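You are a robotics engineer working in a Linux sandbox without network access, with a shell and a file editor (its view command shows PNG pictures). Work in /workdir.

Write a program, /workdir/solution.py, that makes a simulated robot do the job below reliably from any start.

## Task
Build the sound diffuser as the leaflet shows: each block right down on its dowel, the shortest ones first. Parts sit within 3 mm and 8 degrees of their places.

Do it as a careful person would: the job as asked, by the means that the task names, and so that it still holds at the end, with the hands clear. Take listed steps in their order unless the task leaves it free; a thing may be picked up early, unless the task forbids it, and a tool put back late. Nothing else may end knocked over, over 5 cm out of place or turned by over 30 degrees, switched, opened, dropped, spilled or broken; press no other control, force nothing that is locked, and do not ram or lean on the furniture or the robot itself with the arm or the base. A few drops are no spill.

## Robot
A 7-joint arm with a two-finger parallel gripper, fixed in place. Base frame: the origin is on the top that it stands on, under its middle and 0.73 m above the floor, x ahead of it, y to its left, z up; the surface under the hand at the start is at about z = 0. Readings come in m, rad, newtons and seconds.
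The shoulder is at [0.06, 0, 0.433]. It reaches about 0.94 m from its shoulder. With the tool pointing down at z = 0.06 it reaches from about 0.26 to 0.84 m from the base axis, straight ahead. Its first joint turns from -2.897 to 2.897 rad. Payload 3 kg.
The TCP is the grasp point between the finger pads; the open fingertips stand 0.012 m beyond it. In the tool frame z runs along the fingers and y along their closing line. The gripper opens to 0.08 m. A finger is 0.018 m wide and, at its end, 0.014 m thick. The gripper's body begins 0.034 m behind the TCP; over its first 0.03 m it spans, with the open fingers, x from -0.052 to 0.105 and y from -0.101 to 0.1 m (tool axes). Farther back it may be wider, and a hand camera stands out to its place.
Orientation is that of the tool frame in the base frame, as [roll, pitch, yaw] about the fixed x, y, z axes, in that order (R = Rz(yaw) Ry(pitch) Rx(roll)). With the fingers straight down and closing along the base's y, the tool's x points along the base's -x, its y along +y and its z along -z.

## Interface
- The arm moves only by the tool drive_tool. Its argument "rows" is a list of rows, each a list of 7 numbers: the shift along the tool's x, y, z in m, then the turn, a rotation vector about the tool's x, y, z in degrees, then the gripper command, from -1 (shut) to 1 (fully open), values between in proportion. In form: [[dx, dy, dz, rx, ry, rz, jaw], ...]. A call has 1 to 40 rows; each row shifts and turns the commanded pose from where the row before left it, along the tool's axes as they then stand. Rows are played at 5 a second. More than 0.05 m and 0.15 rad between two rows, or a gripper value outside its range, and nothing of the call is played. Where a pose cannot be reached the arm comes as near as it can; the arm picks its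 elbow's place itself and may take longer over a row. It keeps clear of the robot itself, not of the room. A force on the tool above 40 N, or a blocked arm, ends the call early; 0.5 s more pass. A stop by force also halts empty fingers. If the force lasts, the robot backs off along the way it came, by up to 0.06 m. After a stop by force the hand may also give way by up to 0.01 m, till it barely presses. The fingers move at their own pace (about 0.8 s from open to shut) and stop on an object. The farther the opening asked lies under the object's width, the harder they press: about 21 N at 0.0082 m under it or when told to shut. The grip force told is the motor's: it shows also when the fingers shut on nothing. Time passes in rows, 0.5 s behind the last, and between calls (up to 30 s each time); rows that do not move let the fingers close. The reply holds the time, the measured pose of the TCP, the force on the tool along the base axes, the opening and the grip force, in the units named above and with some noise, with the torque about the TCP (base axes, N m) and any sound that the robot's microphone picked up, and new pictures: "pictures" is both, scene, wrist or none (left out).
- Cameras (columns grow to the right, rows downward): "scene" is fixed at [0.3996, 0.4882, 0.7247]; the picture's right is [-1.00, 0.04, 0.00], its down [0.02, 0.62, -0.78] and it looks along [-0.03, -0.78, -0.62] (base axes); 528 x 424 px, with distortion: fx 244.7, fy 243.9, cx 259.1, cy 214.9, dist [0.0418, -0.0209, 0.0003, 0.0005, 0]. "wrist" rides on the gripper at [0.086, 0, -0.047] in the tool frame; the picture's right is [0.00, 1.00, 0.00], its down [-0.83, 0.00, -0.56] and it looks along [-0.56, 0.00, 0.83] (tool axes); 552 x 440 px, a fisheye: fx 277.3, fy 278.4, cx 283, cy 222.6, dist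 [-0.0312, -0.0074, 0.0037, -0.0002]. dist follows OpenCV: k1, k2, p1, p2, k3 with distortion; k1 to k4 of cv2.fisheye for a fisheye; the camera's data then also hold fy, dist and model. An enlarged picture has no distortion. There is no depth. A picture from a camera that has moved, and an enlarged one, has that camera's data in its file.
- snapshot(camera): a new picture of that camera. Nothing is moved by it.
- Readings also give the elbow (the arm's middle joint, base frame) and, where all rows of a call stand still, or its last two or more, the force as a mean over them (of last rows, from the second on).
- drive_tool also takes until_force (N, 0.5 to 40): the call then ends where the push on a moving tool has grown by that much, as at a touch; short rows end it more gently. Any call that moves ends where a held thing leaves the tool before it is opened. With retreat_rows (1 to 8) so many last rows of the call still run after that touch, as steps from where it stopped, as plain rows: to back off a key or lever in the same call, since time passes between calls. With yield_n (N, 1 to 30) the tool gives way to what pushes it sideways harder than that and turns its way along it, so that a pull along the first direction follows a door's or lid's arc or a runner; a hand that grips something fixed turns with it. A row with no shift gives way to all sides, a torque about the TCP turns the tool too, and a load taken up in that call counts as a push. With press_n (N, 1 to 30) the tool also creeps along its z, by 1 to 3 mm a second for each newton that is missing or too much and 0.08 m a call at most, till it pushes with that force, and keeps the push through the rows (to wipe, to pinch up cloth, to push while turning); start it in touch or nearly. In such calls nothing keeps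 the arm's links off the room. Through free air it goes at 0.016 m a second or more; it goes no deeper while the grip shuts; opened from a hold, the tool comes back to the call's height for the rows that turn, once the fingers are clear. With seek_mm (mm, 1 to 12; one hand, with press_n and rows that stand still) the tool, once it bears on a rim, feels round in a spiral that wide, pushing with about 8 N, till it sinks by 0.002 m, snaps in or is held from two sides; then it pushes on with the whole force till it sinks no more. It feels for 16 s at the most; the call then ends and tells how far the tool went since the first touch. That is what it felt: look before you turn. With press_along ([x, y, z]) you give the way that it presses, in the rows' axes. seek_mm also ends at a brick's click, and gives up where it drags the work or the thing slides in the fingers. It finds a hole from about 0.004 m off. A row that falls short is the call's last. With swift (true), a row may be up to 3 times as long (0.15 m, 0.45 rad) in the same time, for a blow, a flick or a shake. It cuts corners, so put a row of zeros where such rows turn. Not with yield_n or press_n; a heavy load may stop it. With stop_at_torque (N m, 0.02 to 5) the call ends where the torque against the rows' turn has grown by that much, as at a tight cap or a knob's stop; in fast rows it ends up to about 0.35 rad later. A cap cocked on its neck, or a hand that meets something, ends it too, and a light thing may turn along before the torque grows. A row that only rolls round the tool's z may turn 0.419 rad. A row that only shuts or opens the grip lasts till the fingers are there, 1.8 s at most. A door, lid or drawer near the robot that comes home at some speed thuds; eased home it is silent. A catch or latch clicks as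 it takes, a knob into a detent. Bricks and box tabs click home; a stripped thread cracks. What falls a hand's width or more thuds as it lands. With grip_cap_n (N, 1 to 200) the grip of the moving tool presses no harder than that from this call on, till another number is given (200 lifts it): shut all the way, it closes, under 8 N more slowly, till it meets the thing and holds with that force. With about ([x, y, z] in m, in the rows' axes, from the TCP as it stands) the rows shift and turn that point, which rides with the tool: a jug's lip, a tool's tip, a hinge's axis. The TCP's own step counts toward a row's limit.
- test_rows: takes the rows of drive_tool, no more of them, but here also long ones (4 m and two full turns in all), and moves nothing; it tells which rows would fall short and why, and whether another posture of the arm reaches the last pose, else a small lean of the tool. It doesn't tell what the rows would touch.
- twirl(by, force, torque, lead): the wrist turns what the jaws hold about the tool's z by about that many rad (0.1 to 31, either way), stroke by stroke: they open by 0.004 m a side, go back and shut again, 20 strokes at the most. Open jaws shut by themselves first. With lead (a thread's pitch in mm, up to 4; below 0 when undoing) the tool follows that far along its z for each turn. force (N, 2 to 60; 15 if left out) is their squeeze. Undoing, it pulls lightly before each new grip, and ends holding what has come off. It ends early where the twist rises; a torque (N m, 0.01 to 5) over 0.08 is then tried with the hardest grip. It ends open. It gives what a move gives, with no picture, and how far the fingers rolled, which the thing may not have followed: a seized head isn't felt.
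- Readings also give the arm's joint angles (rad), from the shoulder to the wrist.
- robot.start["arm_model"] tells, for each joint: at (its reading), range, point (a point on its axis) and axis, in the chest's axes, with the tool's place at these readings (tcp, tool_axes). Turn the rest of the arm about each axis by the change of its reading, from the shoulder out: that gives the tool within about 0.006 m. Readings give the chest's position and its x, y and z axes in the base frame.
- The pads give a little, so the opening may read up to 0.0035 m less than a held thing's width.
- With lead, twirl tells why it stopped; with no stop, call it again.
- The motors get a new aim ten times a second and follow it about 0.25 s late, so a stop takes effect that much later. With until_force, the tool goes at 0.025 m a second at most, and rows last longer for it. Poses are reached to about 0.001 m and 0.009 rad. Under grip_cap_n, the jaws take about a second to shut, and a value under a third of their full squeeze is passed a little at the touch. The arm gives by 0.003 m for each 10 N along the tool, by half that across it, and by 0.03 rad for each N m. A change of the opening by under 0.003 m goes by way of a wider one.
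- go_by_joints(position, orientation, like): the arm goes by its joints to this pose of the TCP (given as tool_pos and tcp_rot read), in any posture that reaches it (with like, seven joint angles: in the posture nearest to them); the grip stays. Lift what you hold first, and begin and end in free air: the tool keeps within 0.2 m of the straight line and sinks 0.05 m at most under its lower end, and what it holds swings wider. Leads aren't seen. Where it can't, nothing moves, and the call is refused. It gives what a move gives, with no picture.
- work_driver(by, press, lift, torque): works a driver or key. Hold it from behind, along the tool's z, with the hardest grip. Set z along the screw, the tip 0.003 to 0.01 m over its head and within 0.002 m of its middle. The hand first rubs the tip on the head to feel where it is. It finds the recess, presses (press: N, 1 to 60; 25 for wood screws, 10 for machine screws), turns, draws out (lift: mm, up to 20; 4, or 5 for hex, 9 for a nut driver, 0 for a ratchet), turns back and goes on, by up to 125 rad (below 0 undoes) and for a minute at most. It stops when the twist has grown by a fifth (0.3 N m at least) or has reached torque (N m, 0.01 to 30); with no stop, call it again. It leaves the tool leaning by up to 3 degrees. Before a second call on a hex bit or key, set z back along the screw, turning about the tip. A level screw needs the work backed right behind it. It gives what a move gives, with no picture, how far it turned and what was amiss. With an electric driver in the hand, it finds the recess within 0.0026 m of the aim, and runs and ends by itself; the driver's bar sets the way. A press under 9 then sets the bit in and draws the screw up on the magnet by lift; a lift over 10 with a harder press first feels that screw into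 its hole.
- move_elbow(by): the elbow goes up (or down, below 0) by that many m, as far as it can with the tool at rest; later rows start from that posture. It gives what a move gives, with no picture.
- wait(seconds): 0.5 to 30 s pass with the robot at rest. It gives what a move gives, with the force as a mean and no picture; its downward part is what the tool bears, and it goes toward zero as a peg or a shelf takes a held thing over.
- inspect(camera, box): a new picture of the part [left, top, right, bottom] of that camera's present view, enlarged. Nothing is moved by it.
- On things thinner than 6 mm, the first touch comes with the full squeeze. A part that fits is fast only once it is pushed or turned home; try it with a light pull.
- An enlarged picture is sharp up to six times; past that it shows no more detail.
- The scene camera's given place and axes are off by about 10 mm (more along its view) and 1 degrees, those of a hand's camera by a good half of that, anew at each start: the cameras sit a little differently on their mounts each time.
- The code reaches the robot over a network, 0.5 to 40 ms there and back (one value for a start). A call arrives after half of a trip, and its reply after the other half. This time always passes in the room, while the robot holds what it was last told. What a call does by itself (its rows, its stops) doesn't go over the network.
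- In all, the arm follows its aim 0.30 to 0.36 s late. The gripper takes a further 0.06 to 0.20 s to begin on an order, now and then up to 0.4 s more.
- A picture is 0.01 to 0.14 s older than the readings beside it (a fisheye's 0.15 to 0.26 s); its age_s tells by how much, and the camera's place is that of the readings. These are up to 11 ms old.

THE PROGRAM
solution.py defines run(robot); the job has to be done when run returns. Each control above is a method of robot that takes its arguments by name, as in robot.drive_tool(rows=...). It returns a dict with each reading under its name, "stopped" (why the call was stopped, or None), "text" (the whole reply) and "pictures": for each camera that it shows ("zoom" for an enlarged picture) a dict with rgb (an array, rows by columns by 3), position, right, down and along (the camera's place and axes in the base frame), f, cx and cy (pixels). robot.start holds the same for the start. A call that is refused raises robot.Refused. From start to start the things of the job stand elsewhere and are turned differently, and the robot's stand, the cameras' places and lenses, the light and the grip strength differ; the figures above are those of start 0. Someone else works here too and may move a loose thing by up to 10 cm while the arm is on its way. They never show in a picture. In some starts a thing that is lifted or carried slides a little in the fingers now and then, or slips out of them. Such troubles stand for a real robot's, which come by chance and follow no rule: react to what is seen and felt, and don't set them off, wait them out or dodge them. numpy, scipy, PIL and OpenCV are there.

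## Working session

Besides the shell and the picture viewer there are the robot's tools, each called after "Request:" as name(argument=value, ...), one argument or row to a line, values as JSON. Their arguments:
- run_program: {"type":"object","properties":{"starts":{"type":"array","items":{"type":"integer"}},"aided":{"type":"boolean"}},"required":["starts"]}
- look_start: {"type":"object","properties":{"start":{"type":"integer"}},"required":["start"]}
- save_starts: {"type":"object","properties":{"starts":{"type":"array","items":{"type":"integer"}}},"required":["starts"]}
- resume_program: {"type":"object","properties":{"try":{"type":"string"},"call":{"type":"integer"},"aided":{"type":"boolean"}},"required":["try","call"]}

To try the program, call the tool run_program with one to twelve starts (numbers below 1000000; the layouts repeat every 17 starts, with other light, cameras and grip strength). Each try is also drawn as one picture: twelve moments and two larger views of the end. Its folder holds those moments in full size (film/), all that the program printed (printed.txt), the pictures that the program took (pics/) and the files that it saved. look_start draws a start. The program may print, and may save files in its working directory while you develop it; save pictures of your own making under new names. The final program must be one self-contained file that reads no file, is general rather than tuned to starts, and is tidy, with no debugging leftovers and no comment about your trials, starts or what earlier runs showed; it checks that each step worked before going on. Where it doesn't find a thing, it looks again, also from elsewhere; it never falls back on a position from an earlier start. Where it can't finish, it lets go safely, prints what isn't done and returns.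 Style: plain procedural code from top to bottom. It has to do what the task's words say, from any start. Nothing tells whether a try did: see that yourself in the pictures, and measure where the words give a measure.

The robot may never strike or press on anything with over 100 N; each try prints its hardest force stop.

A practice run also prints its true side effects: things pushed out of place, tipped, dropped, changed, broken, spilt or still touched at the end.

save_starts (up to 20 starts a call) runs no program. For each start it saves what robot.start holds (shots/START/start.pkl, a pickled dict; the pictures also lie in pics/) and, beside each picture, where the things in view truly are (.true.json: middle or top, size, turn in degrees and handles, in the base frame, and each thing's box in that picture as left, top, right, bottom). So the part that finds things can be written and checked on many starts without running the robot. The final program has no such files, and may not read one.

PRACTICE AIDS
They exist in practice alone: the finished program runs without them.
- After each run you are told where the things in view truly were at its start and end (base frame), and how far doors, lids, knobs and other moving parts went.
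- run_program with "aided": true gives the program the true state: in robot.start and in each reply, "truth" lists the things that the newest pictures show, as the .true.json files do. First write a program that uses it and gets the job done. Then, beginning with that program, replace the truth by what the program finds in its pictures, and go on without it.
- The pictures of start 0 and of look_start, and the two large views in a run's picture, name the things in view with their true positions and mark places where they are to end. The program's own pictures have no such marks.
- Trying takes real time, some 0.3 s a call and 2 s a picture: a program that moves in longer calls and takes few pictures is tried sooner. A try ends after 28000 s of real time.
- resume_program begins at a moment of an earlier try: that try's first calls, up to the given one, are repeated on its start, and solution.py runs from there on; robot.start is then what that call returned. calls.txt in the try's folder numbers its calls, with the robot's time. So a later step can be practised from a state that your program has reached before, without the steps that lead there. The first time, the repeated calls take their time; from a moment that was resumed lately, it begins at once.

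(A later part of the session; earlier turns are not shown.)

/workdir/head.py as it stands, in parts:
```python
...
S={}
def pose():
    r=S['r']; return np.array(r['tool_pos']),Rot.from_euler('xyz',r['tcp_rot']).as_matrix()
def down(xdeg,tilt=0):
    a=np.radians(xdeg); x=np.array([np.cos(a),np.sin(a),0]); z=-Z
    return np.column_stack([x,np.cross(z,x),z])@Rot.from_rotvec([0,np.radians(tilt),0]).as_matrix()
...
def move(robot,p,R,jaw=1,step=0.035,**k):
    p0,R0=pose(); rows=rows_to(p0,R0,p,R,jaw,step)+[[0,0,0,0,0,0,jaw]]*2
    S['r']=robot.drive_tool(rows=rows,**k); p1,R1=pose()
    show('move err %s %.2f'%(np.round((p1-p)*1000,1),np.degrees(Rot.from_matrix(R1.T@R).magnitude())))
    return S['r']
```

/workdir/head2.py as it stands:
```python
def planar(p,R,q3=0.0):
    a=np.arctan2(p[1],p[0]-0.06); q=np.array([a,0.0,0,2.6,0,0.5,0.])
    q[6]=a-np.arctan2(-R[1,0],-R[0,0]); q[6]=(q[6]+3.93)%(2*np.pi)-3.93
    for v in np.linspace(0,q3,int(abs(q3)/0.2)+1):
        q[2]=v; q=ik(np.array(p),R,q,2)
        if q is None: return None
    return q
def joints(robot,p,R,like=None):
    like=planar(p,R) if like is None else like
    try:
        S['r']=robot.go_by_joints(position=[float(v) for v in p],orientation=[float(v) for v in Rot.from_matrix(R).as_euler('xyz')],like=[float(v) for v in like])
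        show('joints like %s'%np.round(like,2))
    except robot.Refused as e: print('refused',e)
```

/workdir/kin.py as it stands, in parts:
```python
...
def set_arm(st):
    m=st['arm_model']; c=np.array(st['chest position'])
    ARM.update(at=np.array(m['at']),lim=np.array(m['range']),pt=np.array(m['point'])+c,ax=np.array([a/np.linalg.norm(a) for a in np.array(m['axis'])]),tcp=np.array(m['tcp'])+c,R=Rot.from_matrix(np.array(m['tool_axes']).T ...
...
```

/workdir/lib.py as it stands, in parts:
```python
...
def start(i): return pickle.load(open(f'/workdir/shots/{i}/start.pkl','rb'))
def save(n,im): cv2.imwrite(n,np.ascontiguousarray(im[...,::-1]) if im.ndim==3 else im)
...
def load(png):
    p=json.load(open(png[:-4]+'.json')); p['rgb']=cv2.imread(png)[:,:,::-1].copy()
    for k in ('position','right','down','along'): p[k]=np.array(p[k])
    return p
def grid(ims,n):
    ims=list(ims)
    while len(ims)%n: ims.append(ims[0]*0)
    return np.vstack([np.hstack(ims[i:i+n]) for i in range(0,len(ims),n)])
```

View /workdir/v/a.png

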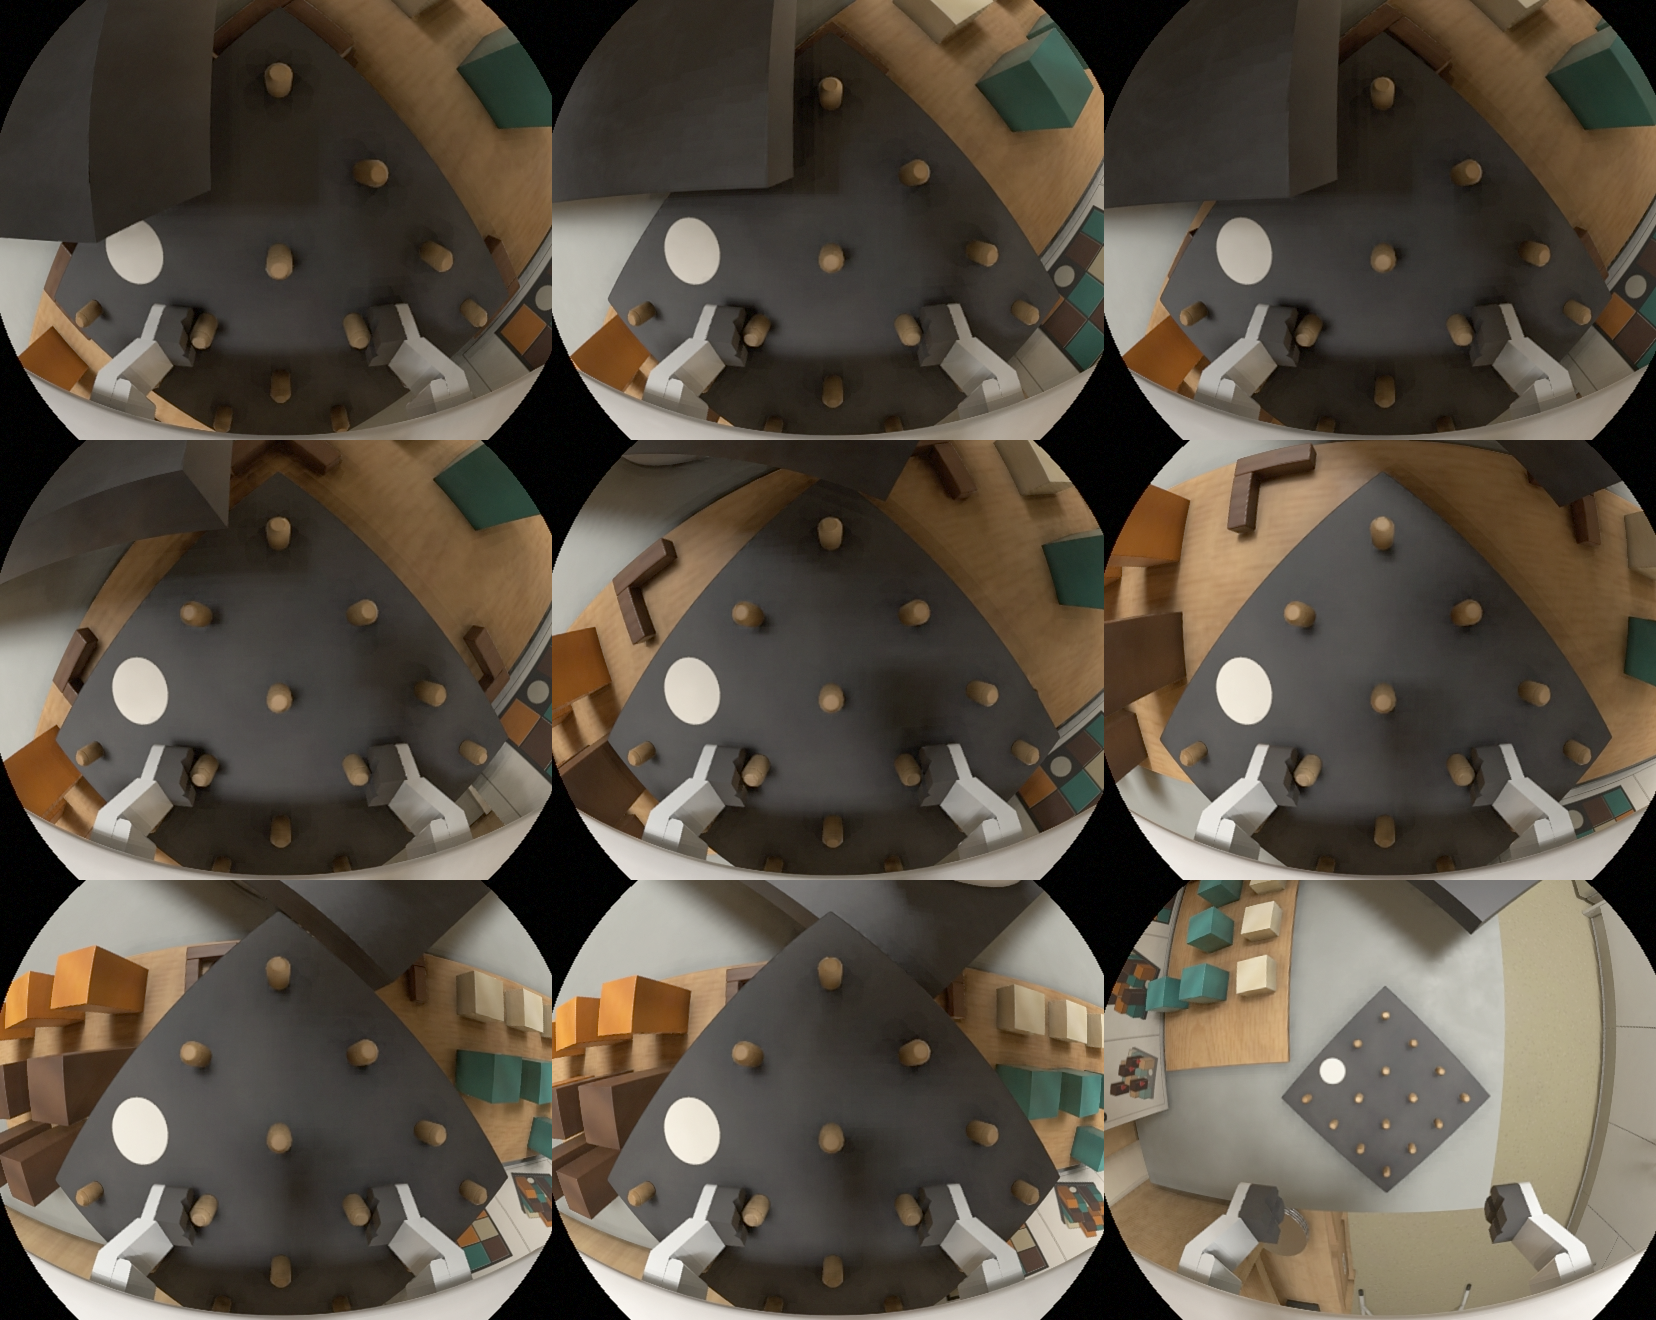

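```bash
cd /workdir; cat head.py kin.py head2.py > solution.py; cat >> solution.py <<'E'
np.set_printoptions(precision=2,suppress=True,linewidth=200)
def step(robot,d,jaw=1,n=1,still=2,**k):
    p0,R0=pose(); rows=[[float(v) for v in (*(R0.T@np.array(d)/1000/n),0,0,0,jaw)]]*n+[[0,0,0,0,0,0,jaw]]*still
    r=S['r']=robot.drive_tool(rows=rows,**k); p1,R1=pose()
    s=''
    if 'wrist' in r['pictures']:
        c=r['pictures']['wrist']; s=str(R1.T@(c['position']-p1)*1000)+str(R1.T@c['along']*1000)
    print('step',d,'got',(p1-p0)*1000,'rot',np.degrees(Rot.from_matrix(R1@R0.T).as_rotvec()),'z %.1f'%(p1[2]*1000),'F',r.get('mean force'),r['stopped'] or '',s,[ (k,v) for k,v in r.items() if 'sound' in k or 'hear' in k])
def run(robot):
    import pickle
    S['r']=robot.start
    print(robot.start.keys())
    move(robot,(0.33,0.27,0.15),down(225,22))
    for d in ([0,0,0],[0.3,0,0],[0.3,0,0],[0.3,0,0],[0.3,0,0],[-0.3,0,0],[-0.3,0,0],[-1,0,0],[0,1,0],[0,-1,0],[0,0,-1],[0,0,-1],[0,0,1],[0,0,-20],[0,0,0],[0,0,20],[20,0,0],[-20,0,0]):
        step(robot,d,n=1 if max(np.abs(d))<5 else 5,pictures='wrist' if max(np.abs(d))>5 else 'none')
    B=np.array([0.322,0.075,0.033]); R=down(228,15)
    move(robot,B+Z*0.08,R,jaw=0.4,pictures='wrist')
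    move(robot,B,R,jaw=0.4,step=0.008,pictures='wrist')
    step(robot,[0,0,0],jaw=-1,pictures='wrist'); p,_=pose(); off=p-B; print('off',off*1000,S['r']['gripper_width'])
    move(robot,B+Z*0.08,R,jaw=-1,step=0.02,pictures='wrist')
    D=np.array([0.318-0.02,0.276-0.02,0.018+0.024])+off; R=down(180,15); off2=Rot.from_rotvec([0,0,np.radians(-48)]).apply(off); D+=off2-off
    move(robot,D+Z*0.06,R,jaw=-1,step=0.02,pictures='wrist')
    move(robot,D+Z*0.018,R,jaw=-1,step=0.006,pictures='wrist')
    p,_=pose(); print('err',(p-D)*1000); step(robot,(D+Z*0.018-p)*1000,jaw=-1)
    p,_=pose(); print('err',(p-D)*1000,'seat z',D[2]*1000)
    for i in range(16):
        step(robot,[0,0,-1.5],jaw=-1,n=3,until_force=25)
    print(S['r']['text'])
    for i in range(8):
        step(robot,[0,0,1.5],jaw=-1,n=2)
    step(robot,[0,0,0],jaw=-1,pictures='wrist')
    for t in S['r']['truth']:
        if 'plate' in t['name'] or 'cream' in t['name']: print(t)
E
```

```text
(no output)
```

Request:
resume_program(
  try="007_start0",
  call=24,
  aided=true,
)

```text
start 0: the program ran to its end; ended at 148 s after 51 calls; force stops 1, the hardest at 40 N; side effects: dif cream1 is still touched; picture: runs/008_start0/film.png
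truly, at the start (base frame, m): cream diffuser block middle [0.322, 0.075, 0.024], turned -132.0 degrees; cream diffuser block middle [0.272, 0.024, 0.024], turned -136.0 degrees; cream diffuser block middle [0.221, -0.027, 0.024], turned -138.0 degrees; teal diffuser block middle [0.371, 0.027, 0.037], turned -139.0 degrees; teal diffuser block middle [0.32, -0.024, 0.037], turned -130.0 degrees; teal diffuser block middle [0.269, -0.075, 0.037], turned -133.0 degrees; teal diffuser block middle [0.419, -0.021, 0.037], turned -137.0 degrees; orange diffuser block middle [-0.109, -0.361, 0.049], turned -139.0 degrees; orange diffuser block middle [-0.049, -0.297, 0.049], turned -132.0 degrees; orange diffuser block middle [0.001, -0.246, 0.049], turned -140.0 degrees; orange diffuser block middle [-0.052, -0.396, 0.049], turned -137.0 degrees; brown diffuser block middle [-0.001, -0.345, 0.062], turned -134.0 degrees; brown diffuser block middle [0.049, -0.294, 0.062], turned -137.0 degrees; brown diffuser block middle [-0.004, -0.444, 0.062], turned -137.0 degrees; brown diffuser block middle [0.047, -0.393, 0.062], turned -137.0 degrees; sliding door middle [0.324, -0.368, 0.311], slid to 0.97 (shut 0.0, open 0.97)
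truly, at the end (base frame, m): cream diffuser block middle [0.297, 0.257, 0.038], turned 180.0 degrees; cream diffuser block middle [0.274, 0.022, 0.024], turned -136.0 degrees; teal diffuser block middle [0.373, 0.025, 0.037], turned -138.0 degrees; teal diffuser block middle [0.322, -0.026, 0.037], turned -130.0 degrees; teal diffuser block middle [0.271, -0.077, 0.037], turned -133.0 degrees; teal diffuser block middle [0.421, -0.023, 0.037], turned -137.0 degrees; orange diffuser block middle [-0.047, -0.299, 0.049], turned -132.0 degrees; orange diffuser block middle [0.004, -0.248, 0.049], turned -140.0 degrees; orange diffuser block middle [-0.05, -0.398, 0.049], turned -137.0 degrees; brown diffuser block middle [0.001, -0.347, 0.062], turned -134.0 degrees; brown diffuser block middle [-0.002, -0.446, 0.062], turned -137.0 degrees; diffuser leaflet middle [0.452, -0.13, 0.148], turned -135.0 degrees
truly, parts that move: sliding door slides from 0 (shut) to 970 (open) mm: 970 at the start, 970 to 970 on the way, 970 at the end; iron heat dial turns from 0 (shut) to 270 (open) degrees: 0 at the start, 0 to 0 on the way, 0 at the end
 ] rot [0. 0. 0.] z 48.3 F [-0.06, 0.07, -0.36]   []
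step [0, 0, -1.5] got [-0.1 -0.2 -2. ] rot [0. 0. 0.] z 46.3 F [0.1, 0.08, -0.33]   []
step [0, 0, -1.5] got [ 0.2  0.1 -1.1] rot [0. 0. 0.] z 45.2 F [0.03, -0.3, -0.19]   []
step [0, 0, -1.5] got [-0.3 -1.2 -2. ] rot [0. 0. 0.] z 43.2 F [-0.11, -0.07, -0.09]   []
step [0, 0, -1.5] got [ 0.3  1.  -1. ] rot [0. 0. 0.] z 42.2 F [0.14, -0.08, -0.17]   []
step [0, 0, -1.5] got [ 0.1  0.1 -1.9] rot [0. 0. 0.] z 40.3 F [-0.17, -0.42, 0.06]   []
step [0, 0, -1.5] got [-1.1 -0.1 -1.1] rot [0. 0. 0.] z 39.2 F [-0.44, 0.01, -0.16]   []
step [0, 0, -1.5] got [-0.1  0.  -2. ] rot [0. 0. 0.] z 37.2 F [-0.09, -0.17, -0.27]   []
t: 134.6
tool_pos: [0.2951, 0.2566, 0.0372]
tcp_rot: [-3.14, -0.258, 3.138]
force: [-0.7, 0.3, -0.2]
mean force: [-0.09, -0.17, -0.27]
ft_torque: [-0.01, -0.03, -0.04]
gripper_width: 0.0378
finger_force: 20.5
joint angles: [0.374, 0.646, 0.283, 2.609, -0.169, 0.119, 0.794]
elbow: [0.2885, 0.1128, 0.636]
joints allow a turn about the tool's z of: [2.269, -5.236]
chest position: [-0.0001, -0.0, 0.4331]
chest axes: [[1.0, 0.0, 0.0], [0.0, 1.0, 0.0], [0.0, 0.0, 1.0]]
hardest press of base, trunk or arm so far: 45 N
stops so far: 4, the hardest at 40 N
step [0, 0, 1.5] got [0.5 0.1 1.2] rot [0. 0. 0.] z 38.4 F [0.2, -0.01, -0.5]   []
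step [0, 0, 1.5] got [-0.2  0.9  0.9] rot [0. 0. 0.] z 39.3 F [-0.16, 0.34, -0.23]   []
step [0, 0, 1.5] got [-0.3 -1.   1.6] rot [0. 0. 0.] z 40.9 F [0.1, 0.01, 0.03]   []
step [0, 0, 1.5] got [0.1 0.  1.4] rot [0. 0. 0.] z 42.3 F [-0.11, -0.23, 0.28]   []
step [0, 0, 1.5] got [0.3 0.1 1.9] rot [0. 0. 0.] z 44.2 F [-0.02, 0.2, -0.16]   []
step [0, 0, 1.5] got [-0.2  0.   0.9] rot [0. 0. 0.] z 45.1 F [0.17, -0.04, -0.44]   []
step [0, 0, 1.5] got [-0.1 -0.1  2.1] rot [0. 0. 0.] z 47.2 F [-0.04, -0.05, -0.21]   []
step [0, 0, 1.5] got [0. 0. 1.] rot [0. 0. 0.] z 48.2 F [0.27, 0.18, -0.13]   []
step [0, 0, 0] got [ 0.   0.  -0.1] rot [0. 0. 0.] z 48.1 F [0.13, 0.08, -0.13]  [ 86.54   0.47 -48.11][-561.96    0.31  827.2 ] []
{'name': 'cream diffuser block', 'centre': [0.297, 0.257, 0.038], 'size': [0.038, 0.038, 0.03], 'yaw': 180.0, 'tilt': 0, 'foot_top_z': [0.023, 0.053]}
{'name': 'cream diffuser block', 'centre': [0.274, 0.022, 0.024], 'size': [0.038, 0.038, 0.03], 'yaw': -136.0, 'tilt': 0, 'foot_top_z': [0.009, 0.039]}
{'name': 'cream diffuser block', 'centre': [0.223, -0.028, 0.024], 'size': [0.038, 0.038, 0.03], 'yaw': -138.0, 'tilt': 0, 'foot_top_z': [0.009, 0.039]}
```

```bash
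cd /workdir; head -42 runs/008_start0/printed.txt | cut -c1-330
```

```text
dict_keys(['stopped', 'text', 't', 'tool_pos', 'tcp_rot', 'force', 'mean force', 'ft_torque', 'gripper_width', 'finger_force', 'joint angles', 'elbow', "joints allow a turn about the tool's z of", 'the wrist leant on something, up to 8 N', 'chest position', 'chest axes', 'hardest press of base, trunk or arm so far', 'stops so fa
move err [-2.7  1.   0.2] 0.37 t 64.7 pos [0.3273, 0.271, 0.1502] rot [3.136, -0.384, -2.358] F [0.4, 0.3, 0.4] w 0.0794 q [0.232, 0.349, 0.511, 2.499, -0.264, 0.742, 0.199]  
step [0, 0, 0] got [0.2 0.  0.1] rot [0. 0. 0.] z 150.3 F [0.18, 0.0, 0.15]   []
step [0.3, 0, 0] got [-0.1  0.   0. ] rot [0. 0. 0.] z 150.3 F [-0.01, -0.03, 0.04]   []
step [0.3, 0, 0] got [ 1.  -0.1 -0.1] rot [0. 0. 0.] z 150.2 F [-0.1, -0.15, -0.02]   []
step [0.3, 0, 0] got [ 0.8  0.1 -0.1] rot [0. 0. 0.] z 150.1 F [0.0, 0.12, -0.16]   []
step [0.3, 0, 0] got [0. 0. 0.] rot [0. 0. 0.] z 150.1 F [-0.32, 0.07, -0.04]   []
step [-0.3, 0, 0] got [0. 0. 0.] rot [0. 0. 0.] z 150.1 F [0.09, 0.04, 0.05]   []
step [-0.3, 0, 0] got [0. 0. 0.] rot [0. 0. 0.] z 150.1 F [0.01, 0.05, -0.08]   []
step [-1, 0, 0] got [-1.5 -0.5  0.9] rot [0. 0. 0.] z 151.0 F [0.05, 0.03, 0.19]   []
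step [0, 1, 0] got [ 0.   1.1 -1.1] rot [0. 0. 0.] z 149.9 F [-0.14, -0.08, -0.12]   []
step [0, -1, 0] got [ 0.5 -0.8  0.1] rot [0. 0. 0.] z 150.0 F [0.21, 0.04, 0.03]   []
step [0, 0, -1] got [-0.1  0.1 -1.2] rot [0. 0. 0.] z 148.8 F [-0.09, 0.14, 0.02]   []
step [0, 0, -1] got [ 0.1  0.1 -1.1] rot [0. 0. 0.] z 147.7 F [-0.28, 0.15, -0.08]   []
step [0, 0, 1] got [ 0.  -0.1  1. ] rot [0. 0. 0.] z 148.7 F [0.04, 0.33, -0.06]   []
step [0, 0, -20] got [  0.1   0.1 -19.1] rot [0. 0. 0.] z 129.6 F [-0.03, 0.38, 0.09]  [ 86.29   0.8  -48.39][-561.86   -0.5   827.16] []
step [0, 0, 0] got [0.1 0.  0.1] rot [0. 0. 0.] z 129.7 F [-0.2, -0.09, -0.08]   []
step [0, 0, 20] got [-0.1 -0.5 19.3] rot [0. 0. 0.] z 149.0 F [-0.26, 0.17, 0.27]  [ 86.41   0.86 -48.13][-561.79   -0.85  827.18] []
step [20, 0, 0] got [19.3  0.2  0.1] rot [0. 0. 0.] z 149.1 F [-0.08, -0.34, 0.05]  [ 86.28   0.58 -48.18][-561.7    -0.43  827.33] []
step [-20, 0, 0] got [-19.5   0.3   0.8] rot [0. 0. 0.] z 149.9 F [-0.23, -0.02, 0.19]  [ 86.28   0.72 -48.18][-562.06   -0.43  827.08] []
move err [ 0.3 -1.1 -1.4] 0.31 t 93.6 pos [0.3223, 0.0739, 0.1116] rot [-3.14, -0.267, -2.304] F [0.3, -1.0, 0.3] w 0.0556 q [0.059, 0.264, 0.127, 2.862, -0.712, 0.302, 0.058]  
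move err [-0.4 -0.3  0.8] 0.30 t 96.7 pos [0.3216, 0.0747, 0.0338] rot [-3.138, -0.258, -2.305] F [-0.5, -0.1, 0.2] w 0.0555 q [0.271, 0.607, -0.124, 2.688, -1.079, 0.105, 0.41]  
step [0, 0, 0] got [ 0.  -0.1  0.1] rot [0. 0. 0.] z 33.9 F [-0.08, 0.0, 0.25]  [ 86.44   0.86 -48.35][-562.5     0.07  826.85] []
off [-0.4 -0.4  0.9] 0.0378
move err [ 0.4  0.5 -1.5] 0.14 t 100.3 pos [0.3224, 0.0755, 0.1115] rot [3.14, -0.26, -2.304] F [0.2, -0.6, -1.1] w 0.0378 q [0.012, 0.267, 0.168, 2.861, -0.737, 0.302, 0.075]  
move err [0.2 0.7 2.1] 0.27 t 103.5 pos [0.2976, 0.2567, 0.105] rot [-3.142, -0.265, -3.138] F [1.2, -0.2, 0.2] w 0.0378 q [0.197, 0.415, 0.476, 2.695, -0.094, 0.286, 0.749]  
move err [ 0.4 -1.  -0.9] 0.30 t 106.2 pos [0.2978, 0.255, 0.06] rot [-3.14, -0.258, 3.138] F [-0.1, -1.2, -0.2] w 0.0378 q [0.323, 0.569, 0.332, 2.642, -0.159, 0.169, 0.787]  
err [ 0.36 -1.03 17.1 ]
step [-0.36  1.03  0.9 ] got [-1.1  1.4  0.8] rot [0. 0. 0.] z 60.8 F [0.0, 0.3, -0.22]   []
err [-0.74  0.37 17.9 ] seat z 42.89999999999999
step [0, 0, -1.5] got [ 0.  -0.2 -1.1] rot [0. 0. 0.] z 59.7 F [0.01, 0.04, -0.26]   []
step [0, 0, -1.5] got [ 0.   0.2 -1.1] rot [0. 0. 0.] z 58.6 F [-0.11, -0.19, -0.54]   []
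step [0, 0, -1.5] got [ 0.2  0.8 -2.1] rot [0. 0. 0.] z 56.5 F [0.01, 0.05, -0.44]   []
step [0, 0, -1.5] got [-0.1 -1.1 -1.2] rot [0. 0. 0.] z 55.3 F [0.04, -0.1, -0.19]   []
step [0, 0, -1.5] got [-0.6 -0.1 -1.1] rot [0. 0. 0.] z 54.2 F [-0.09, -0.05, -0.17]   []
step [0, 0, -1.5] got [-0.1  0.2 -1.9] rot [0. 0. 0.] z 52.3 F [0.37, 0.1, -0.23]   []
step [0, 0, -1.5] got [ 0.   1.1 -1.2] rot [0. 0. 0.] z 51.1 F [0.02, 0.22, -0.14]   []
step [0, 0, -1.5] got [ 0.  -0.6 -1.8] rot [0. 0. 0.] z 49.3 F [0.1, 0.07, -0.25]   []
step [0, 0, -1.5] got [ 0.   0.2 -1. ] rot [0. 0. 0.] z 48.3 F [-0.06, 0.07, -0.36]   []
step [0, 0, -1.5] got [-0.1 -0.2 -2. ] rot [0. 0. 0.] z 46.3 F [0.1, 0.08, -0.33]   []
step [0, 0, -1.5] got [ 0.2  0.1 -1.1] rot [0. 0. 0.] z 45.2 F [0.03, -0.3, -0.19]   []
step [0, 0, -1.5] got [-0.3 -1.2 -2. ] rot [0. 0. 0.] z 43.2 F [-0.11, -0.07, -0.09]   []
```

View /workdir/runs/008_start0/film.png

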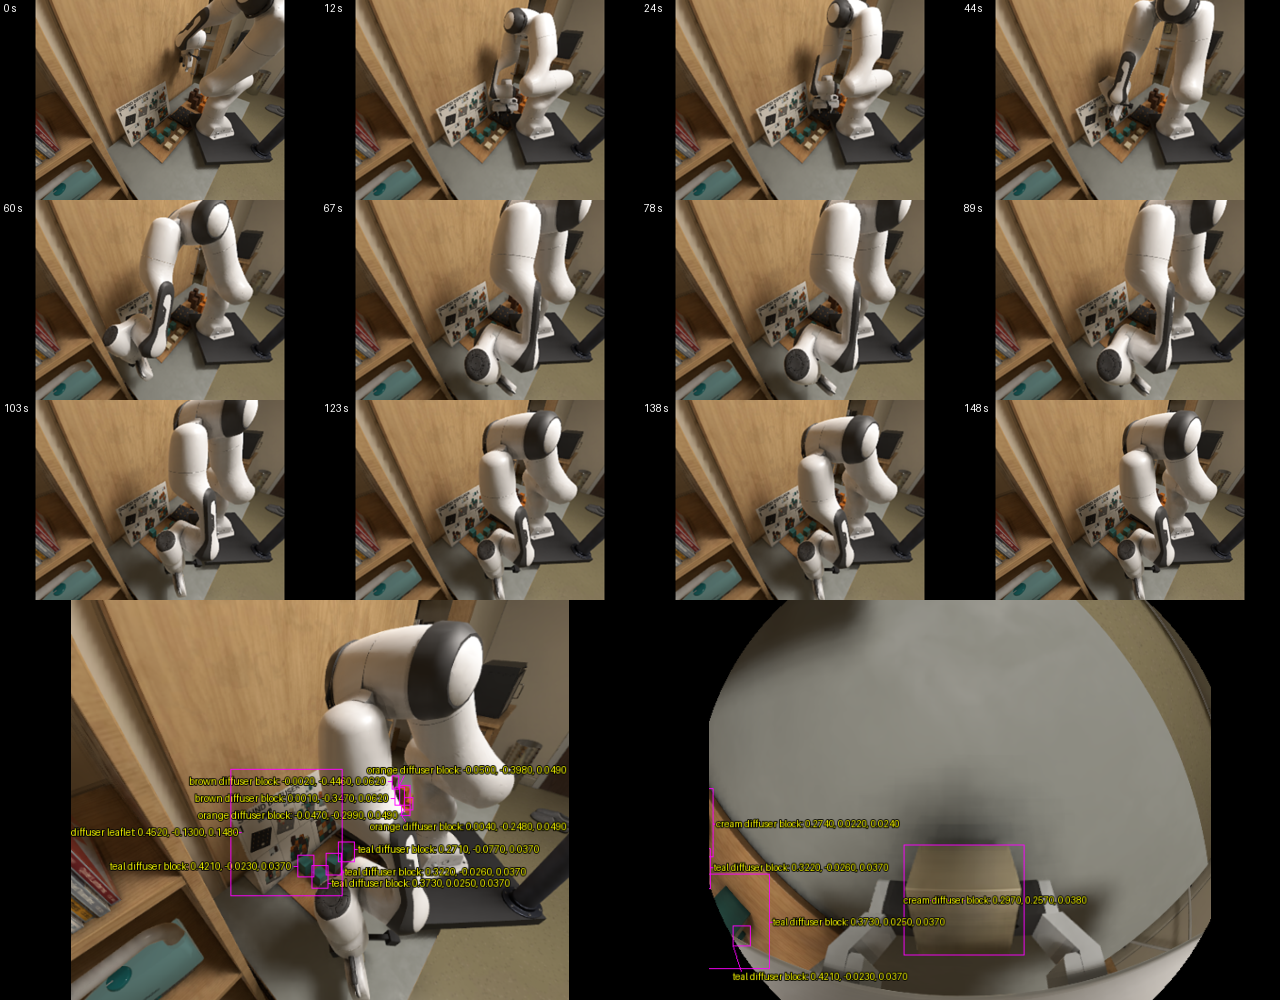

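```bash
cd /workdir; cat > head3.py <<'E'
np.set_printoptions(precision=2,suppress=True,linewidth=200)
def extra(r): return [k for k in r if k not in ('stopped','text','t','tool_pos','tcp_rot','force','mean force','ft_torque','gripper_width','finger_force','joint angles','elbow',"joints allow a turn about the tool's z of",'chest position','chest axes','pictures','truth')]
def step(robot,d,jaw=1,n=1,still=2,**k):
    p0,R0=pose(); rows=[[float(v) for v in (*(R0.T@np.array(d)/1000/n),0,0,0,jaw)]]*n+[[0,0,0,0,0,0,jaw]]*still
    r=S['r']=robot.drive_tool(rows=rows,**k); p1,R1=pose()
    print('step',np.array(d),'got',(p1-p0)*1000,'z %.1f'%(p1[2]*1000),'F',r.get('mean force'),(r['stopped'] or '')[:60],[(k,r[k]) for k in extra(r)])
def thing(name,near=None):
    ts=[t for t in S['r']['truth'] if name in t['name']]
    if near is not None: ts.sort(key=lambda t:np.linalg.norm(np.array(t['centre'][:2])-near[:2]))
    return ts[0] if ts else None
def show(tag=''):
    r=S['r']
    if r['stopped'] or extra(r): print(tag,r['t'],r['stopped'],[(k,r[k]) for k in extra(r)])
def carry_plate(robot):
    S['r']=robot.start; set_arm(robot.start)
    move(robot,(0.2,-0.27,0.36),down(150))
    C=np.array([0.159,-0.185,0]); R=down(90,22)
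    joints(robot,C+[0.02,-0.08,0.2],R)
    move(robot,C+[0,-0.03,0.12],R)
    move(robot,C+[0,0,0.06],R,step=0.01)
    move(robot,C+[0,0,0.0435],R,step=0.003)
    S['r']=robot.drive_tool(rows=[[0,0,0,0,0,0,-1]]*3)
    p,R=pose()
    r=move(robot,p+[0,0,0.018],R,jaw=-1,step=0.003)
    def P(u,n,zb): return U*u+N*n+Z*(p[2]-0.009+zb)
    for u,n,zb,a in ((-0.035,0.26,0.027,90),(-0.035,0.27,0.027,112),(-0.04,0.287,0.027,135),(-0.04,0.287,0.115,135),(-0.03,0.27,0.12,135),(0.05,0.26,0.12,135),(0.2,0.25,0.12,160),(0.32,0.17,0.12,180),(0.46,0.03,0.1,180),(0.46,0.03,0.005,180)):
        r=move(robot,P(u,n,zb),down(a,22),jaw=-1,step=0.012)
    r=move(robot,P(0.46,0.03,-0.005),down(180,22),jaw=-1,step=0.0007,until_force=2)
    S['r']=robot.drive_tool(rows=[[0,0,0,0,0,0,1]]*3)
    r=move(robot,P(0.46,0.03,0.12),down(225,10),pictures='wrist'); print(thing('plate'))
E
cat head.py kin.py head2.py head3.py > solution.py; cat >> solution.py <<'E'
def run(robot):
    carry_plate(robot)
    C=np.array(thing('plate')['centre'])*[1,1,0]
    B=np.array([0.322,0.075,0.033]); R=down(228,15)
    move(robot,B+Z*0.08,R,jaw=0.4)
    move(robot,B,R,jaw=0.4,step=0.008)
    step(robot,[0,0,0],jaw=-1); p,_=pose(); off=(p-B)*[0,0,1]
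    move(robot,B+Z*0.08,R,jaw=-1,step=0.02)
    R=down(225,15)
    for e in ([0,0,0],[1.5,0,0],[-1.5,0,0],[0,2.5,0],[0,-3.5,0]):
        D=C+U*0.02+N*0.02+Z*0.042+off+np.array(e)/1000
        move(robot,D+Z*0.05,R,jaw=-1,step=0.02)
        move(robot,D+Z*0.019,R,jaw=-1,step=0.006)
        p,_=pose(); print('TRY',e,'err',(p-D)*1000,'seat z',D[2]*1000)
        for i in range(9):
            step(robot,[0,0,-2.5],jaw=-1,n=4,until_force=20)
            if S['r']['stopped']: break
        step(robot,[0,0,0],jaw=-1,pictures='wrist'); print(thing('plate'),thing('cream',D),sep='\n')
        for i in range(3):
            step(robot,[0,0,3],jaw=-1,n=3)
        step(robot,[0,0,30],jaw=-1,n=6,pictures='wrist'); t=thing('plate'); print(t)
        if t['centre'][2]>0.02: break
        C=np.array(t['centre'])*[1,1,0]
E
```

```text
(no output)
```

Request:
run_program(
  starts=[0],
  aided=true,
)

```text
start 0: the program ran to its end; ended at 206 s after 104 calls; force stops 0; side effects: dif cream1 is still touched; picture: runs/009_start0/film.png
truly, at the start (base frame, m): cream diffuser block middle [0.322, 0.075, 0.024], turned -132.0 degrees; cream diffuser block middle [0.272, 0.024, 0.024], turned -136.0 degrees; cream diffuser block middle [0.221, -0.027, 0.024], turned -138.0 degrees; teal diffuser block middle [0.371, 0.027, 0.037], turned -139.0 degrees; teal diffuser block middle [0.32, -0.024, 0.037], turned -130.0 degrees; teal diffuser block middle [0.269, -0.075, 0.037], turned -133.0 degrees; teal diffuser block middle [0.419, -0.021, 0.037], turned -137.0 degrees; orange diffuser block middle [-0.109, -0.361, 0.049], turned -139.0 degrees; orange diffuser block middle [-0.049, -0.297, 0.049], turned -132.0 degrees; orange diffuser block middle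 [0.001, -0.246, 0.049], turned -140.0 degrees; orange diffuser block middle [-0.052, -0.396, 0.049], turned -137.0 degrees; brown diffuser block middle [-0.001, -0.345, 0.062], turned -134.0 degrees; brown diffuser block middle [0.049, -0.294, 0.062], turned -137.0 degrees; brown diffuser block middle [-0.004, -0.444, 0.062], turned -137.0 degrees; brown diffuser block middle [0.047, -0.393, 0.062], turned -137.0 degrees; sliding door middle [0.324, -0.368, 0.311], slid to 0.97 (shut 0.0, open 0.97)
truly, at the end (base frame, m): cream diffuser block middle [0.368, 0.298, 0.077], turned -135.0 degrees; cream diffuser block middle [0.272, 0.024, 0.024], turned -136.0 degrees; cream diffuser block middle [0.221, -0.027, 0.024], turned -138.0 degrees; teal diffuser block middle [0.372, 0.024, 0.037], turned -138.0 degrees; teal diffuser block middle [0.32, -0.024, 0.037], turned -130.0 degrees; teal diffuser block middle [0.269, -0.075, 0.037], turned -133.0 degrees; teal diffuser block middle [0.419, -0.021, 0.037], turned -137.0 degrees; orange diffuser block middle [-0.049, -0.297, 0.049], turned -132.0 degrees; orange diffuser block middle [0.001, -0.246, 0.049], turned -140.0 degrees; orange diffuser block middle [-0.052, -0.396, 0.049], turned -137.0 degrees; brown diffuser block middle [-0.001, -0.345, 0.062], turned -134.0 degrees; brown diffuser block middle [-0.004, -0.444, 0.062], turned -137.0 degrees; diffuser back plate middle [0.336, 0.295, 0.017], turned -46.0 degrees; iron middle [0.792, 0.325, 0.166], turned -135.0 degrees; iron heat dial middle [0.781, 0.315, 0.169], turned to 0.0 degrees (shut 0.0, open 270.0); diffuser leaflet middle [0.452, -0.129, 0.148], turned -135.0 degrees
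truly, parts that move: sliding door slides from 0 (shut) to 970 (open) mm: 970 at the start, 970 to 970 on the way, 970 at the end; iron heat dial turns from 0 (shut) to 270 (open) degrees: 0 at the start, 0 to 0 on the way, 0 at the end
1.8 -1.  -4.1] z 43.9 F [0.83, -0.3, 3.03]  []
step [ 0.   0.  -2.5] got [ 0.   0.2 -1.2] z 42.7 F [-1.31, -2.27, 8.79]  []
step [ 0.   0.  -2.5] got [ 0.2 -0.2 -1. ] z 41.7 F [-3.19, -3.66, 14.57]  []
step [0 0 0] got [ 0.   0.  -0.2] z 41.5 F [-2.73, -3.57, 13.93]  []
{'name': 'diffuser back plate', 'centre': [0.339, 0.3, 0.017], 'size': [0.168, 0.168, 0.033], 'yaw': -45.0, 'tilt': 0, 'foot_top_z': [0.0, 0.033]}
{'name': 'cream diffuser block', 'centre': [0.37, 0.304, 0.04], 'size': [0.038, 0.038, 0.03], 'yaw': -135.0, 'tilt': 20, 'foot_top_z': [0.019, 0.06]}
step [0 0 3] got [0.  0.1 0.4] z 41.9 F [-0.13, -1.08, 5.15]  []
step [0 0 3] got [-0.1  0.   0.9] z 42.8 F [0.59, 0.44, -1.69]  []
step [0 0 3] got [1.  1.  4.1] z 46.9 F [0.19, 0.23, -0.31]  []
step [ 0  0 30] got [-1.4 -1.3 29.9] z 76.8 F [-0.13, -0.28, -0.15]  []
{'name': 'diffuser back plate', 'centre': [0.338, 0.3, 0.017], 'size': [0.168, 0.168, 0.033], 'yaw': -46.0, 'tilt': 0, 'foot_top_z': [0.0, 0.033]}
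TRY [0, -3.5, 0] err [-0.08  0.9  20.3 ] seat z 41.9
step [ 0.   0.  -2.5] got [ 1.3 -0.3 -3.1] z 59.1 F [0.06, 0.12, -0.33]  []
step [ 0.   0.  -2.5] got [-0.2  0.  -2.2] z 56.9 F [-0.25, 0.01, -0.22]  []
step [ 0.   0.  -2.5] got [ 0.2  1.  -2.6] z 54.3 F [0.12, -0.02, 0.02]  []
step [ 0.   0.  -2.5] got [ 0.3 -0.2 -2.9] z 51.4 F [0.12, 0.05, 0.99]  []
step [ 0.   0.  -2.5] got [ 0.3  0.3 -0.3] z 51.1 F [0.95, 0.9, 5.03]  []
step [ 0.   0.  -2.5] got [ 1.   0.9 -0.6] z 50.5 F [0.34, 0.48, 10.2]  []
step [ 0.   0.  -2.5] got [ 0.9  0.9 -0.5] z 50.0 F [0.47, 0.58, 14.75]  []
step [ 0.   0.  -2.5] got [-2.1 -1.7 -7.2] z 42.8 F [-0.86, -0.74, 4.41]  []
step [ 0.   0.  -2.5] got [ 0.   0.  -0.8] z 42.0 F [-1.83, -1.51, 9.0]  []
step [0 0 0] got [ 0.   0.  -0.2] z 41.8 F [-1.79, -1.5, 8.62]  []
{'name': 'diffuser back plate', 'centre': [0.336, 0.296, 0.017], 'size': [0.168, 0.168, 0.033], 'yaw': -46.0, 'tilt': 0, 'foot_top_z': [0.0, 0.033]}
{'name': 'cream diffuser block', 'centre': [0.368, 0.298, 0.04], 'size': [0.038, 0.038, 0.03], 'yaw': -135.0, 'tilt': 20, 'foot_top_z': [0.02, 0.061]}
step [0 0 3] got [0.2 0.  0.4] z 42.2 F [-2.55, 0.17, 2.36]  []
step [0 0 3] got [0.1 0.1 3.6] z 45.8 F [-0.4, -0.01, -2.5]  []
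step [0 0 3] got [-0.2 -0.2  1.7] z 47.5 F [0.16, -0.16, -0.04]  []
step [ 0  0 30] got [-0.2 -0.5 30.7] z 78.2 F [0.21, -0.29, 0.05]  []
{'name': 'diffuser back plate', 'centre': [0.336, 0.295, 0.017], 'size': [0.168, 0.168, 0.033], 'yaw': -46.0, 'tilt': 0, 'foot_top_z': [0.0, 0.033]}
```

```bash
cd /workdir; head -64 runs/009_start0/printed.txt | sed -E "s/'size': \[[^]]*\], //; s/'name': //; s/diffuser //; s/step \[ 0.   0.  -2.5\]/dn/" | cut -c1-200; python3 - <<'E'
from lib import *
import glob
fs=sorted(glob.glob('runs/009_start0/pics/*wrist.png'))[1:]
save('v/a.png',grid([load(f)['rgb'] for f in fs[:6]],3))
E
```

```text
move err [-0.8 -1.   5.1] 0.19 43.6 stopped in row 10: the force on the tool changed by as much as was asked; the commanded pose now lies on the row's line, as far along as the tool got [('stopped in 
{'back plate', 'centre': [0.346, 0.304, 0.017], 'yaw': -45.0, 'tilt': 0, 'foot_top_z': [0.0, 0.033]}
step [0 0 0] got [ 0.2  0.3 -0.4] z 32.9 F [-0.05, 0.24, 0.97]  []
TRY [0, 0, 0] err [-0.68  0.   18.9 ] seat z 41.9
dn got [ 0.  -0.1 -2.3] z 58.5 F [0.19, 0.07, 0.05]  []
dn got [ 0.1 -0.2 -2.6] z 55.9 F [-0.12, 0.24, -0.26]  []
dn got [ 0.4  0.3 -3.1] z 52.8 F [0.5, -1.23, 0.16]  []
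dn got [ 0.2 -0.1 -2.1] z 50.7 F [0.09, -0.37, -0.12]  []
dn got [ 0.   0.1 -3. ] z 47.7 F [-0.39, 0.04, 0.07]  []
dn got [-0.8 -0.2 -1.6] z 46.1 F [1.52, -0.72, 0.26]  []
dn got [ 0.3  0.5 -3.1] z 43.0 F [0.64, -0.78, 0.07]  []
dn got [ 0.2  0.1 -1. ] z 42.0 F [-1.47, -1.29, 5.69]  []
dn got [ 0.1  0.2 -0.4] z 41.6 F [-5.7, -3.48, 13.0]  []
step [0 0 0] got [0.1 0.  0. ] z 41.6 F [-5.39, -3.07, 12.87]  []
{'back plate', 'centre': [0.346, 0.304, 0.017], 'yaw': -45.0, 'tilt': 0, 'foot_top_z': [0.0, 0.033]}
{'cream block', 'centre': [0.374, 0.305, 0.033], 'yaw': -135.0, 'tilt': 0, 'foot_top_z': [0.018, 0.048]}
step [0 0 3] got [ 0.2 -0.1  0.1] z 41.7 F [-3.2, -0.87, 4.31]  []
step [0 0 3] got [ 0.2 -0.1  2.3] z 44.0 F [-0.54, -0.17, -0.5]  []
step [0 0 3] got [-0.1  0.1  2.7] z 46.7 F [-0.11, -0.06, -0.08]  []
step [ 0  0 30] got [-0.4 -0.2 30.8] z 77.5 F [-0.04, -0.04, -0.04]  []
{'back plate', 'centre': [0.346, 0.304, 0.017], 'yaw': -45.0, 'tilt': 0, 'foot_top_z': [0.0, 0.033]}
TRY [1.5, 0, 0] err [ 0.02  0.6  18.3 ] seat z 41.9
dn got [-0.2  0.8 -1.9] z 58.3 F [-0.31, 0.11, -0.14]  []
dn got [ 0.   0.2 -1.7] z 56.6 F [-0.39, -0.34, 2.21]  []
dn got [0.3 0.  0. ] z 56.6 F [-1.84, 0.33, 8.81]  []
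dn got [ 1.6  1.2 -1.4] z 55.2 F [-1.19, -1.36, 13.61]  []
dn got [ 0.6  0.7 -2. ] z 53.2 F [0.94, 0.76, 14.83]  []
dn got [ 0.7  0.5 -2.7] z 50.5 F [1.89, 0.92, 13.93]  []
dn got [ 0.5  0.2 -1.6] z 48.9 F [2.46, 2.72, 13.91]  []
dn got [-2.2 -2.  -6.3] z 42.6 F [0.55, 1.29, 5.76]  []
dn got [ 0.3  0.  -0.6] z 42.0 F [-2.48, -0.18, 11.53]  []
step [0 0 0] got [ 0.  -0.1 -0.2] z 41.8 F [-2.51, 0.09, 11.3]  []
{'back plate', 'centre': [0.346, 0.303, 0.017], 'yaw': -45.0, 'tilt': 0, 'foot_top_z': [0.0, 0.033]}
{'cream block', 'centre': [0.378, 0.306, 0.04], 'yaw': -136.0, 'tilt': 19, 'foot_top_z': [0.019, 0.06]}
step [0 0 3] got [-0.1  0.1  0.3] z 42.1 F [1.37, -0.23, 4.73]  []
step [0 0 3] got [-0.6 -1.2  1.1] z 43.2 F [0.14, 0.2, -2.93]  []
step [0 0 3] got [-0.5  1.   4.3] z 47.5 F [-0.01, 0.07, -0.23]  []
step [ 0  0 30] got [ 0.2 -0.5 29.4] z 76.9 F [-0.03, 0.22, -0.21]  []
{'back plate', 'centre': [0.345, 0.303, 0.017], 'yaw': -45.0, 'tilt': 0, 'foot_top_z': [0.0, 0.033]}
TRY [-1.5, 0, 0] err [ 0.42  0.8  19.8 ] seat z 41.9
dn got [ 0.1 -0.1 -0.8] z 60.9 F [-0.07, -0.2, -0.3]  []
dn got [-0.1 -0.3 -4. ] z 56.9 F [-0.1, 0.02, -0.04]  []
dn got [-0.1 -0.1 -1.8] z 55.1 F [0.11, 0.06, -0.16]  []
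dn got [-0.2 -0.1 -3.1] z 52.0 F [-0.07, -0.09, -0.06]  []
dn got [ 1.5  0.4 -1.1] z 50.9 F [-0.37, 1.35, 2.64]  []
dn got [ 0.6  1.  -0.4] z 50.5 F [0.27, -0.44, 9.84]  []
dn got [-1.3 -1.  -6.2] z 44.3 F [1.11, 0.55, 3.17]  []
dn got [-0.1  0.4 -0.4] z 43.9 F [-1.02, -3.95, 5.47]  []
dn got [ 0.  -0.4 -1.4] z 42.5 F [-2.28, -3.31, 10.61]  []
step [0 0 0] got [ 0.   0.  -0.4] z 42.1 F [-1.74, -2.64, 9.54]  []
{'back plate', 'centre': [0.342, 0.301, 0.017], 'yaw': -45.0, 'tilt': 0, 'foot_top_z': [0.0, 0.033]}
{'cream block', 'centre': [0.373, 0.304, 0.04], 'yaw': -135.0, 'tilt': 20, 'foot_top_z': [0.02, 0.061]}
step [0 0 3] got [0.2 0.2 0.5] z 42.6 F [0.04, -0.44, 1.27]  []
step [0 0 3] got [0.1 0.3 3.1] z 45.7 F [-0.33, -0.14, -2.95]  []
step [0 0 3] got [0.2 0.1 2.3] z 48.0 F [0.08, 0.09, -0.36]  []
step [ 0  0 30] got [-0.5 -0.5 30.9] z 78.9 F [-0.14, -0.35, -0.03]  []
{'back plate', 'centre': [0.341, 0.3, 0.017], 'yaw': -45.0, 'tilt': 0, 'foot_top_z': [0.0, 0.033]}
TRY [0, 2.5, 0] err [-0.48  0.3  16.8 ] seat z 41.9
dn got [ 0.9  0.1 -1. ] z 57.7 F [0.22, -0.18, -0.24]  []
dn got [-0.6  0.  -2.8] z 54.9 F [0.38, 0.06, 0.26]  []
dn got [ 0.1  0.1 -2.1] z 52.8 F [-0.42, 0.04, 0.1]  []
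dn got [ 0.2  0.1 -1.9] z 50.9 F [-0.02, -0.02, 2.34]  []
dn got [ 1.1  0.8 -0.7] z 50.2 F [-0.56, 1.15, 7.28]  []
dn got [ 1.2  0.5 -2.2] z 48.0 F [3.26, 0.37, 5.72]  []
```

View /workdir/v/a.png

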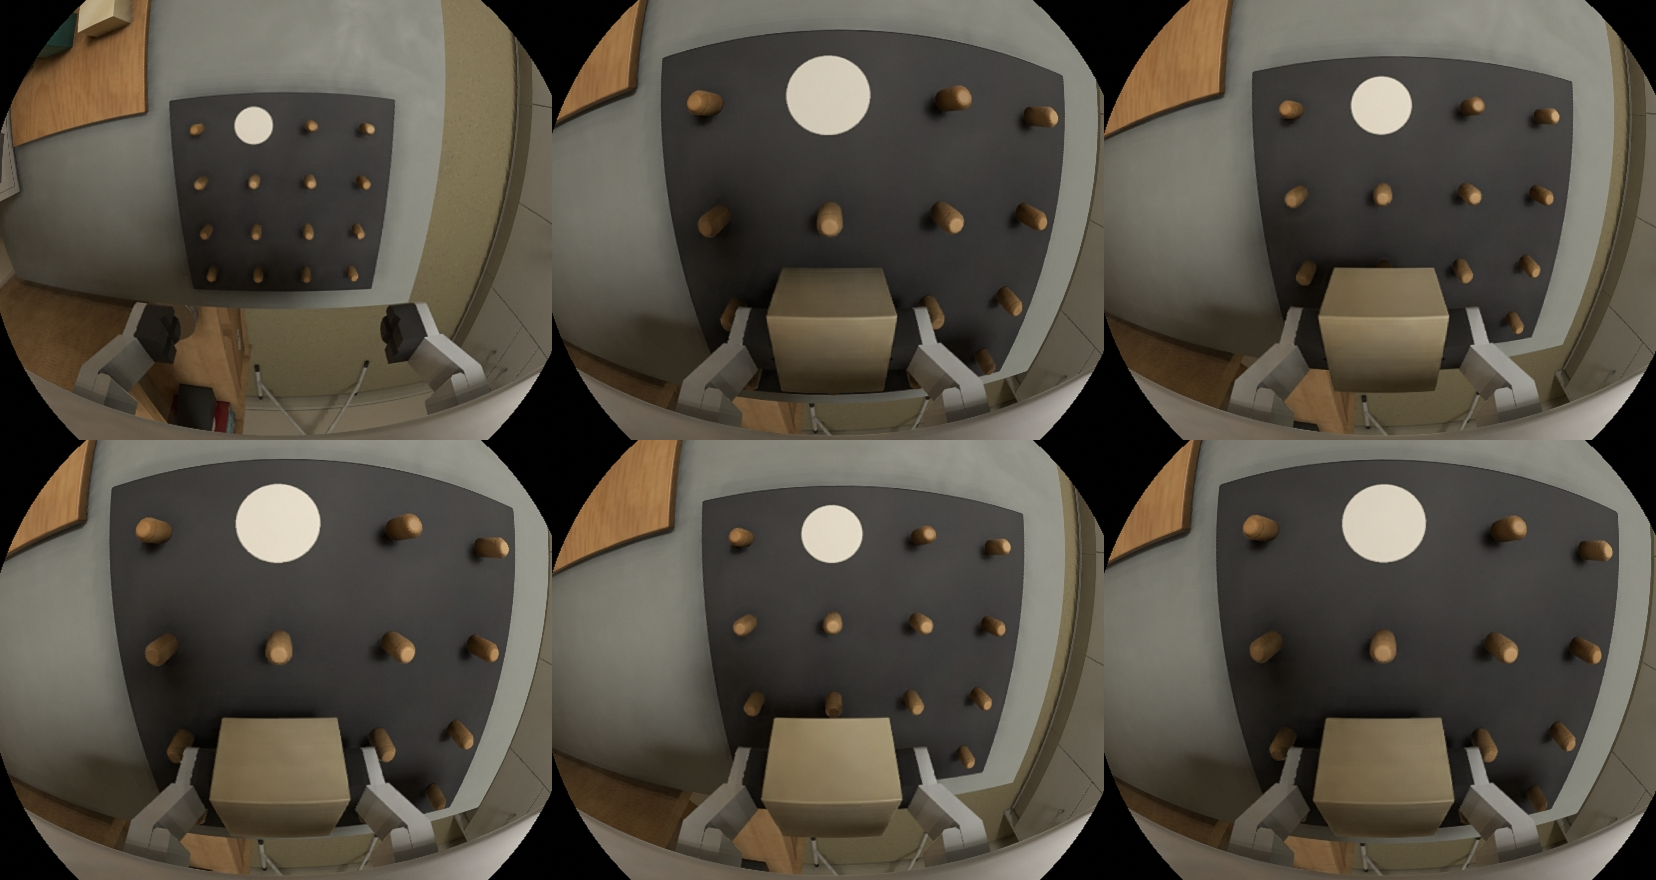

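```bash
cd /workdir; cat head.py kin.py head2.py head3.py > solution.py; cat >> solution.py <<'E'
def polar(az,r,z,lean,spin=0):
    a=np.radians(az); return np.array([0.06+r*np.cos(a),r*np.sin(a),z]),down(az+180,lean)@Rot.from_rotvec([0,0,np.radians(spin)]).as_matrix()
def run(robot):
    S['r']=robot.start; set_arm(robot.start); out=[robot.start]
    p,_=pose(); az=np.degrees(np.arctan2(p[1],p[0]-0.06))
    move(robot,*polar(az,0.24,max(p[2],0.3),20))
    print(S['r']['joint angles']); joints(robot,*polar(az,0.24,0.3,20)); print(S['r']['t'],S['r']['joint angles'])
    while az>-100:
        az=max(az-50,-115); joints(robot,*polar(az,0.24,0.28,20))
    for k in [(-115,0.24,0.28,20),(-85,0.24,0.28,20),(-60,0.24,0.28,20,50),(-55,0.24,0.28,20),(-50,0.24,0.28,20,-50),(-25,0.24,0.28,20),(5,0.24,0.28,20),(40,0.24,0.28,20),(45,0.42,0.28,20)]:
        joints(robot,*polar(*k)); r=robot.snapshot(camera='wrist'); out.append({**S['r'],**r})
    r=robot.snapshot(camera='scene'); out.append({**S['r'],**r})
    pickle.dump(out,open('survey.pkl','wb')); print(r.keys())
E
```

```text
(no output)
```

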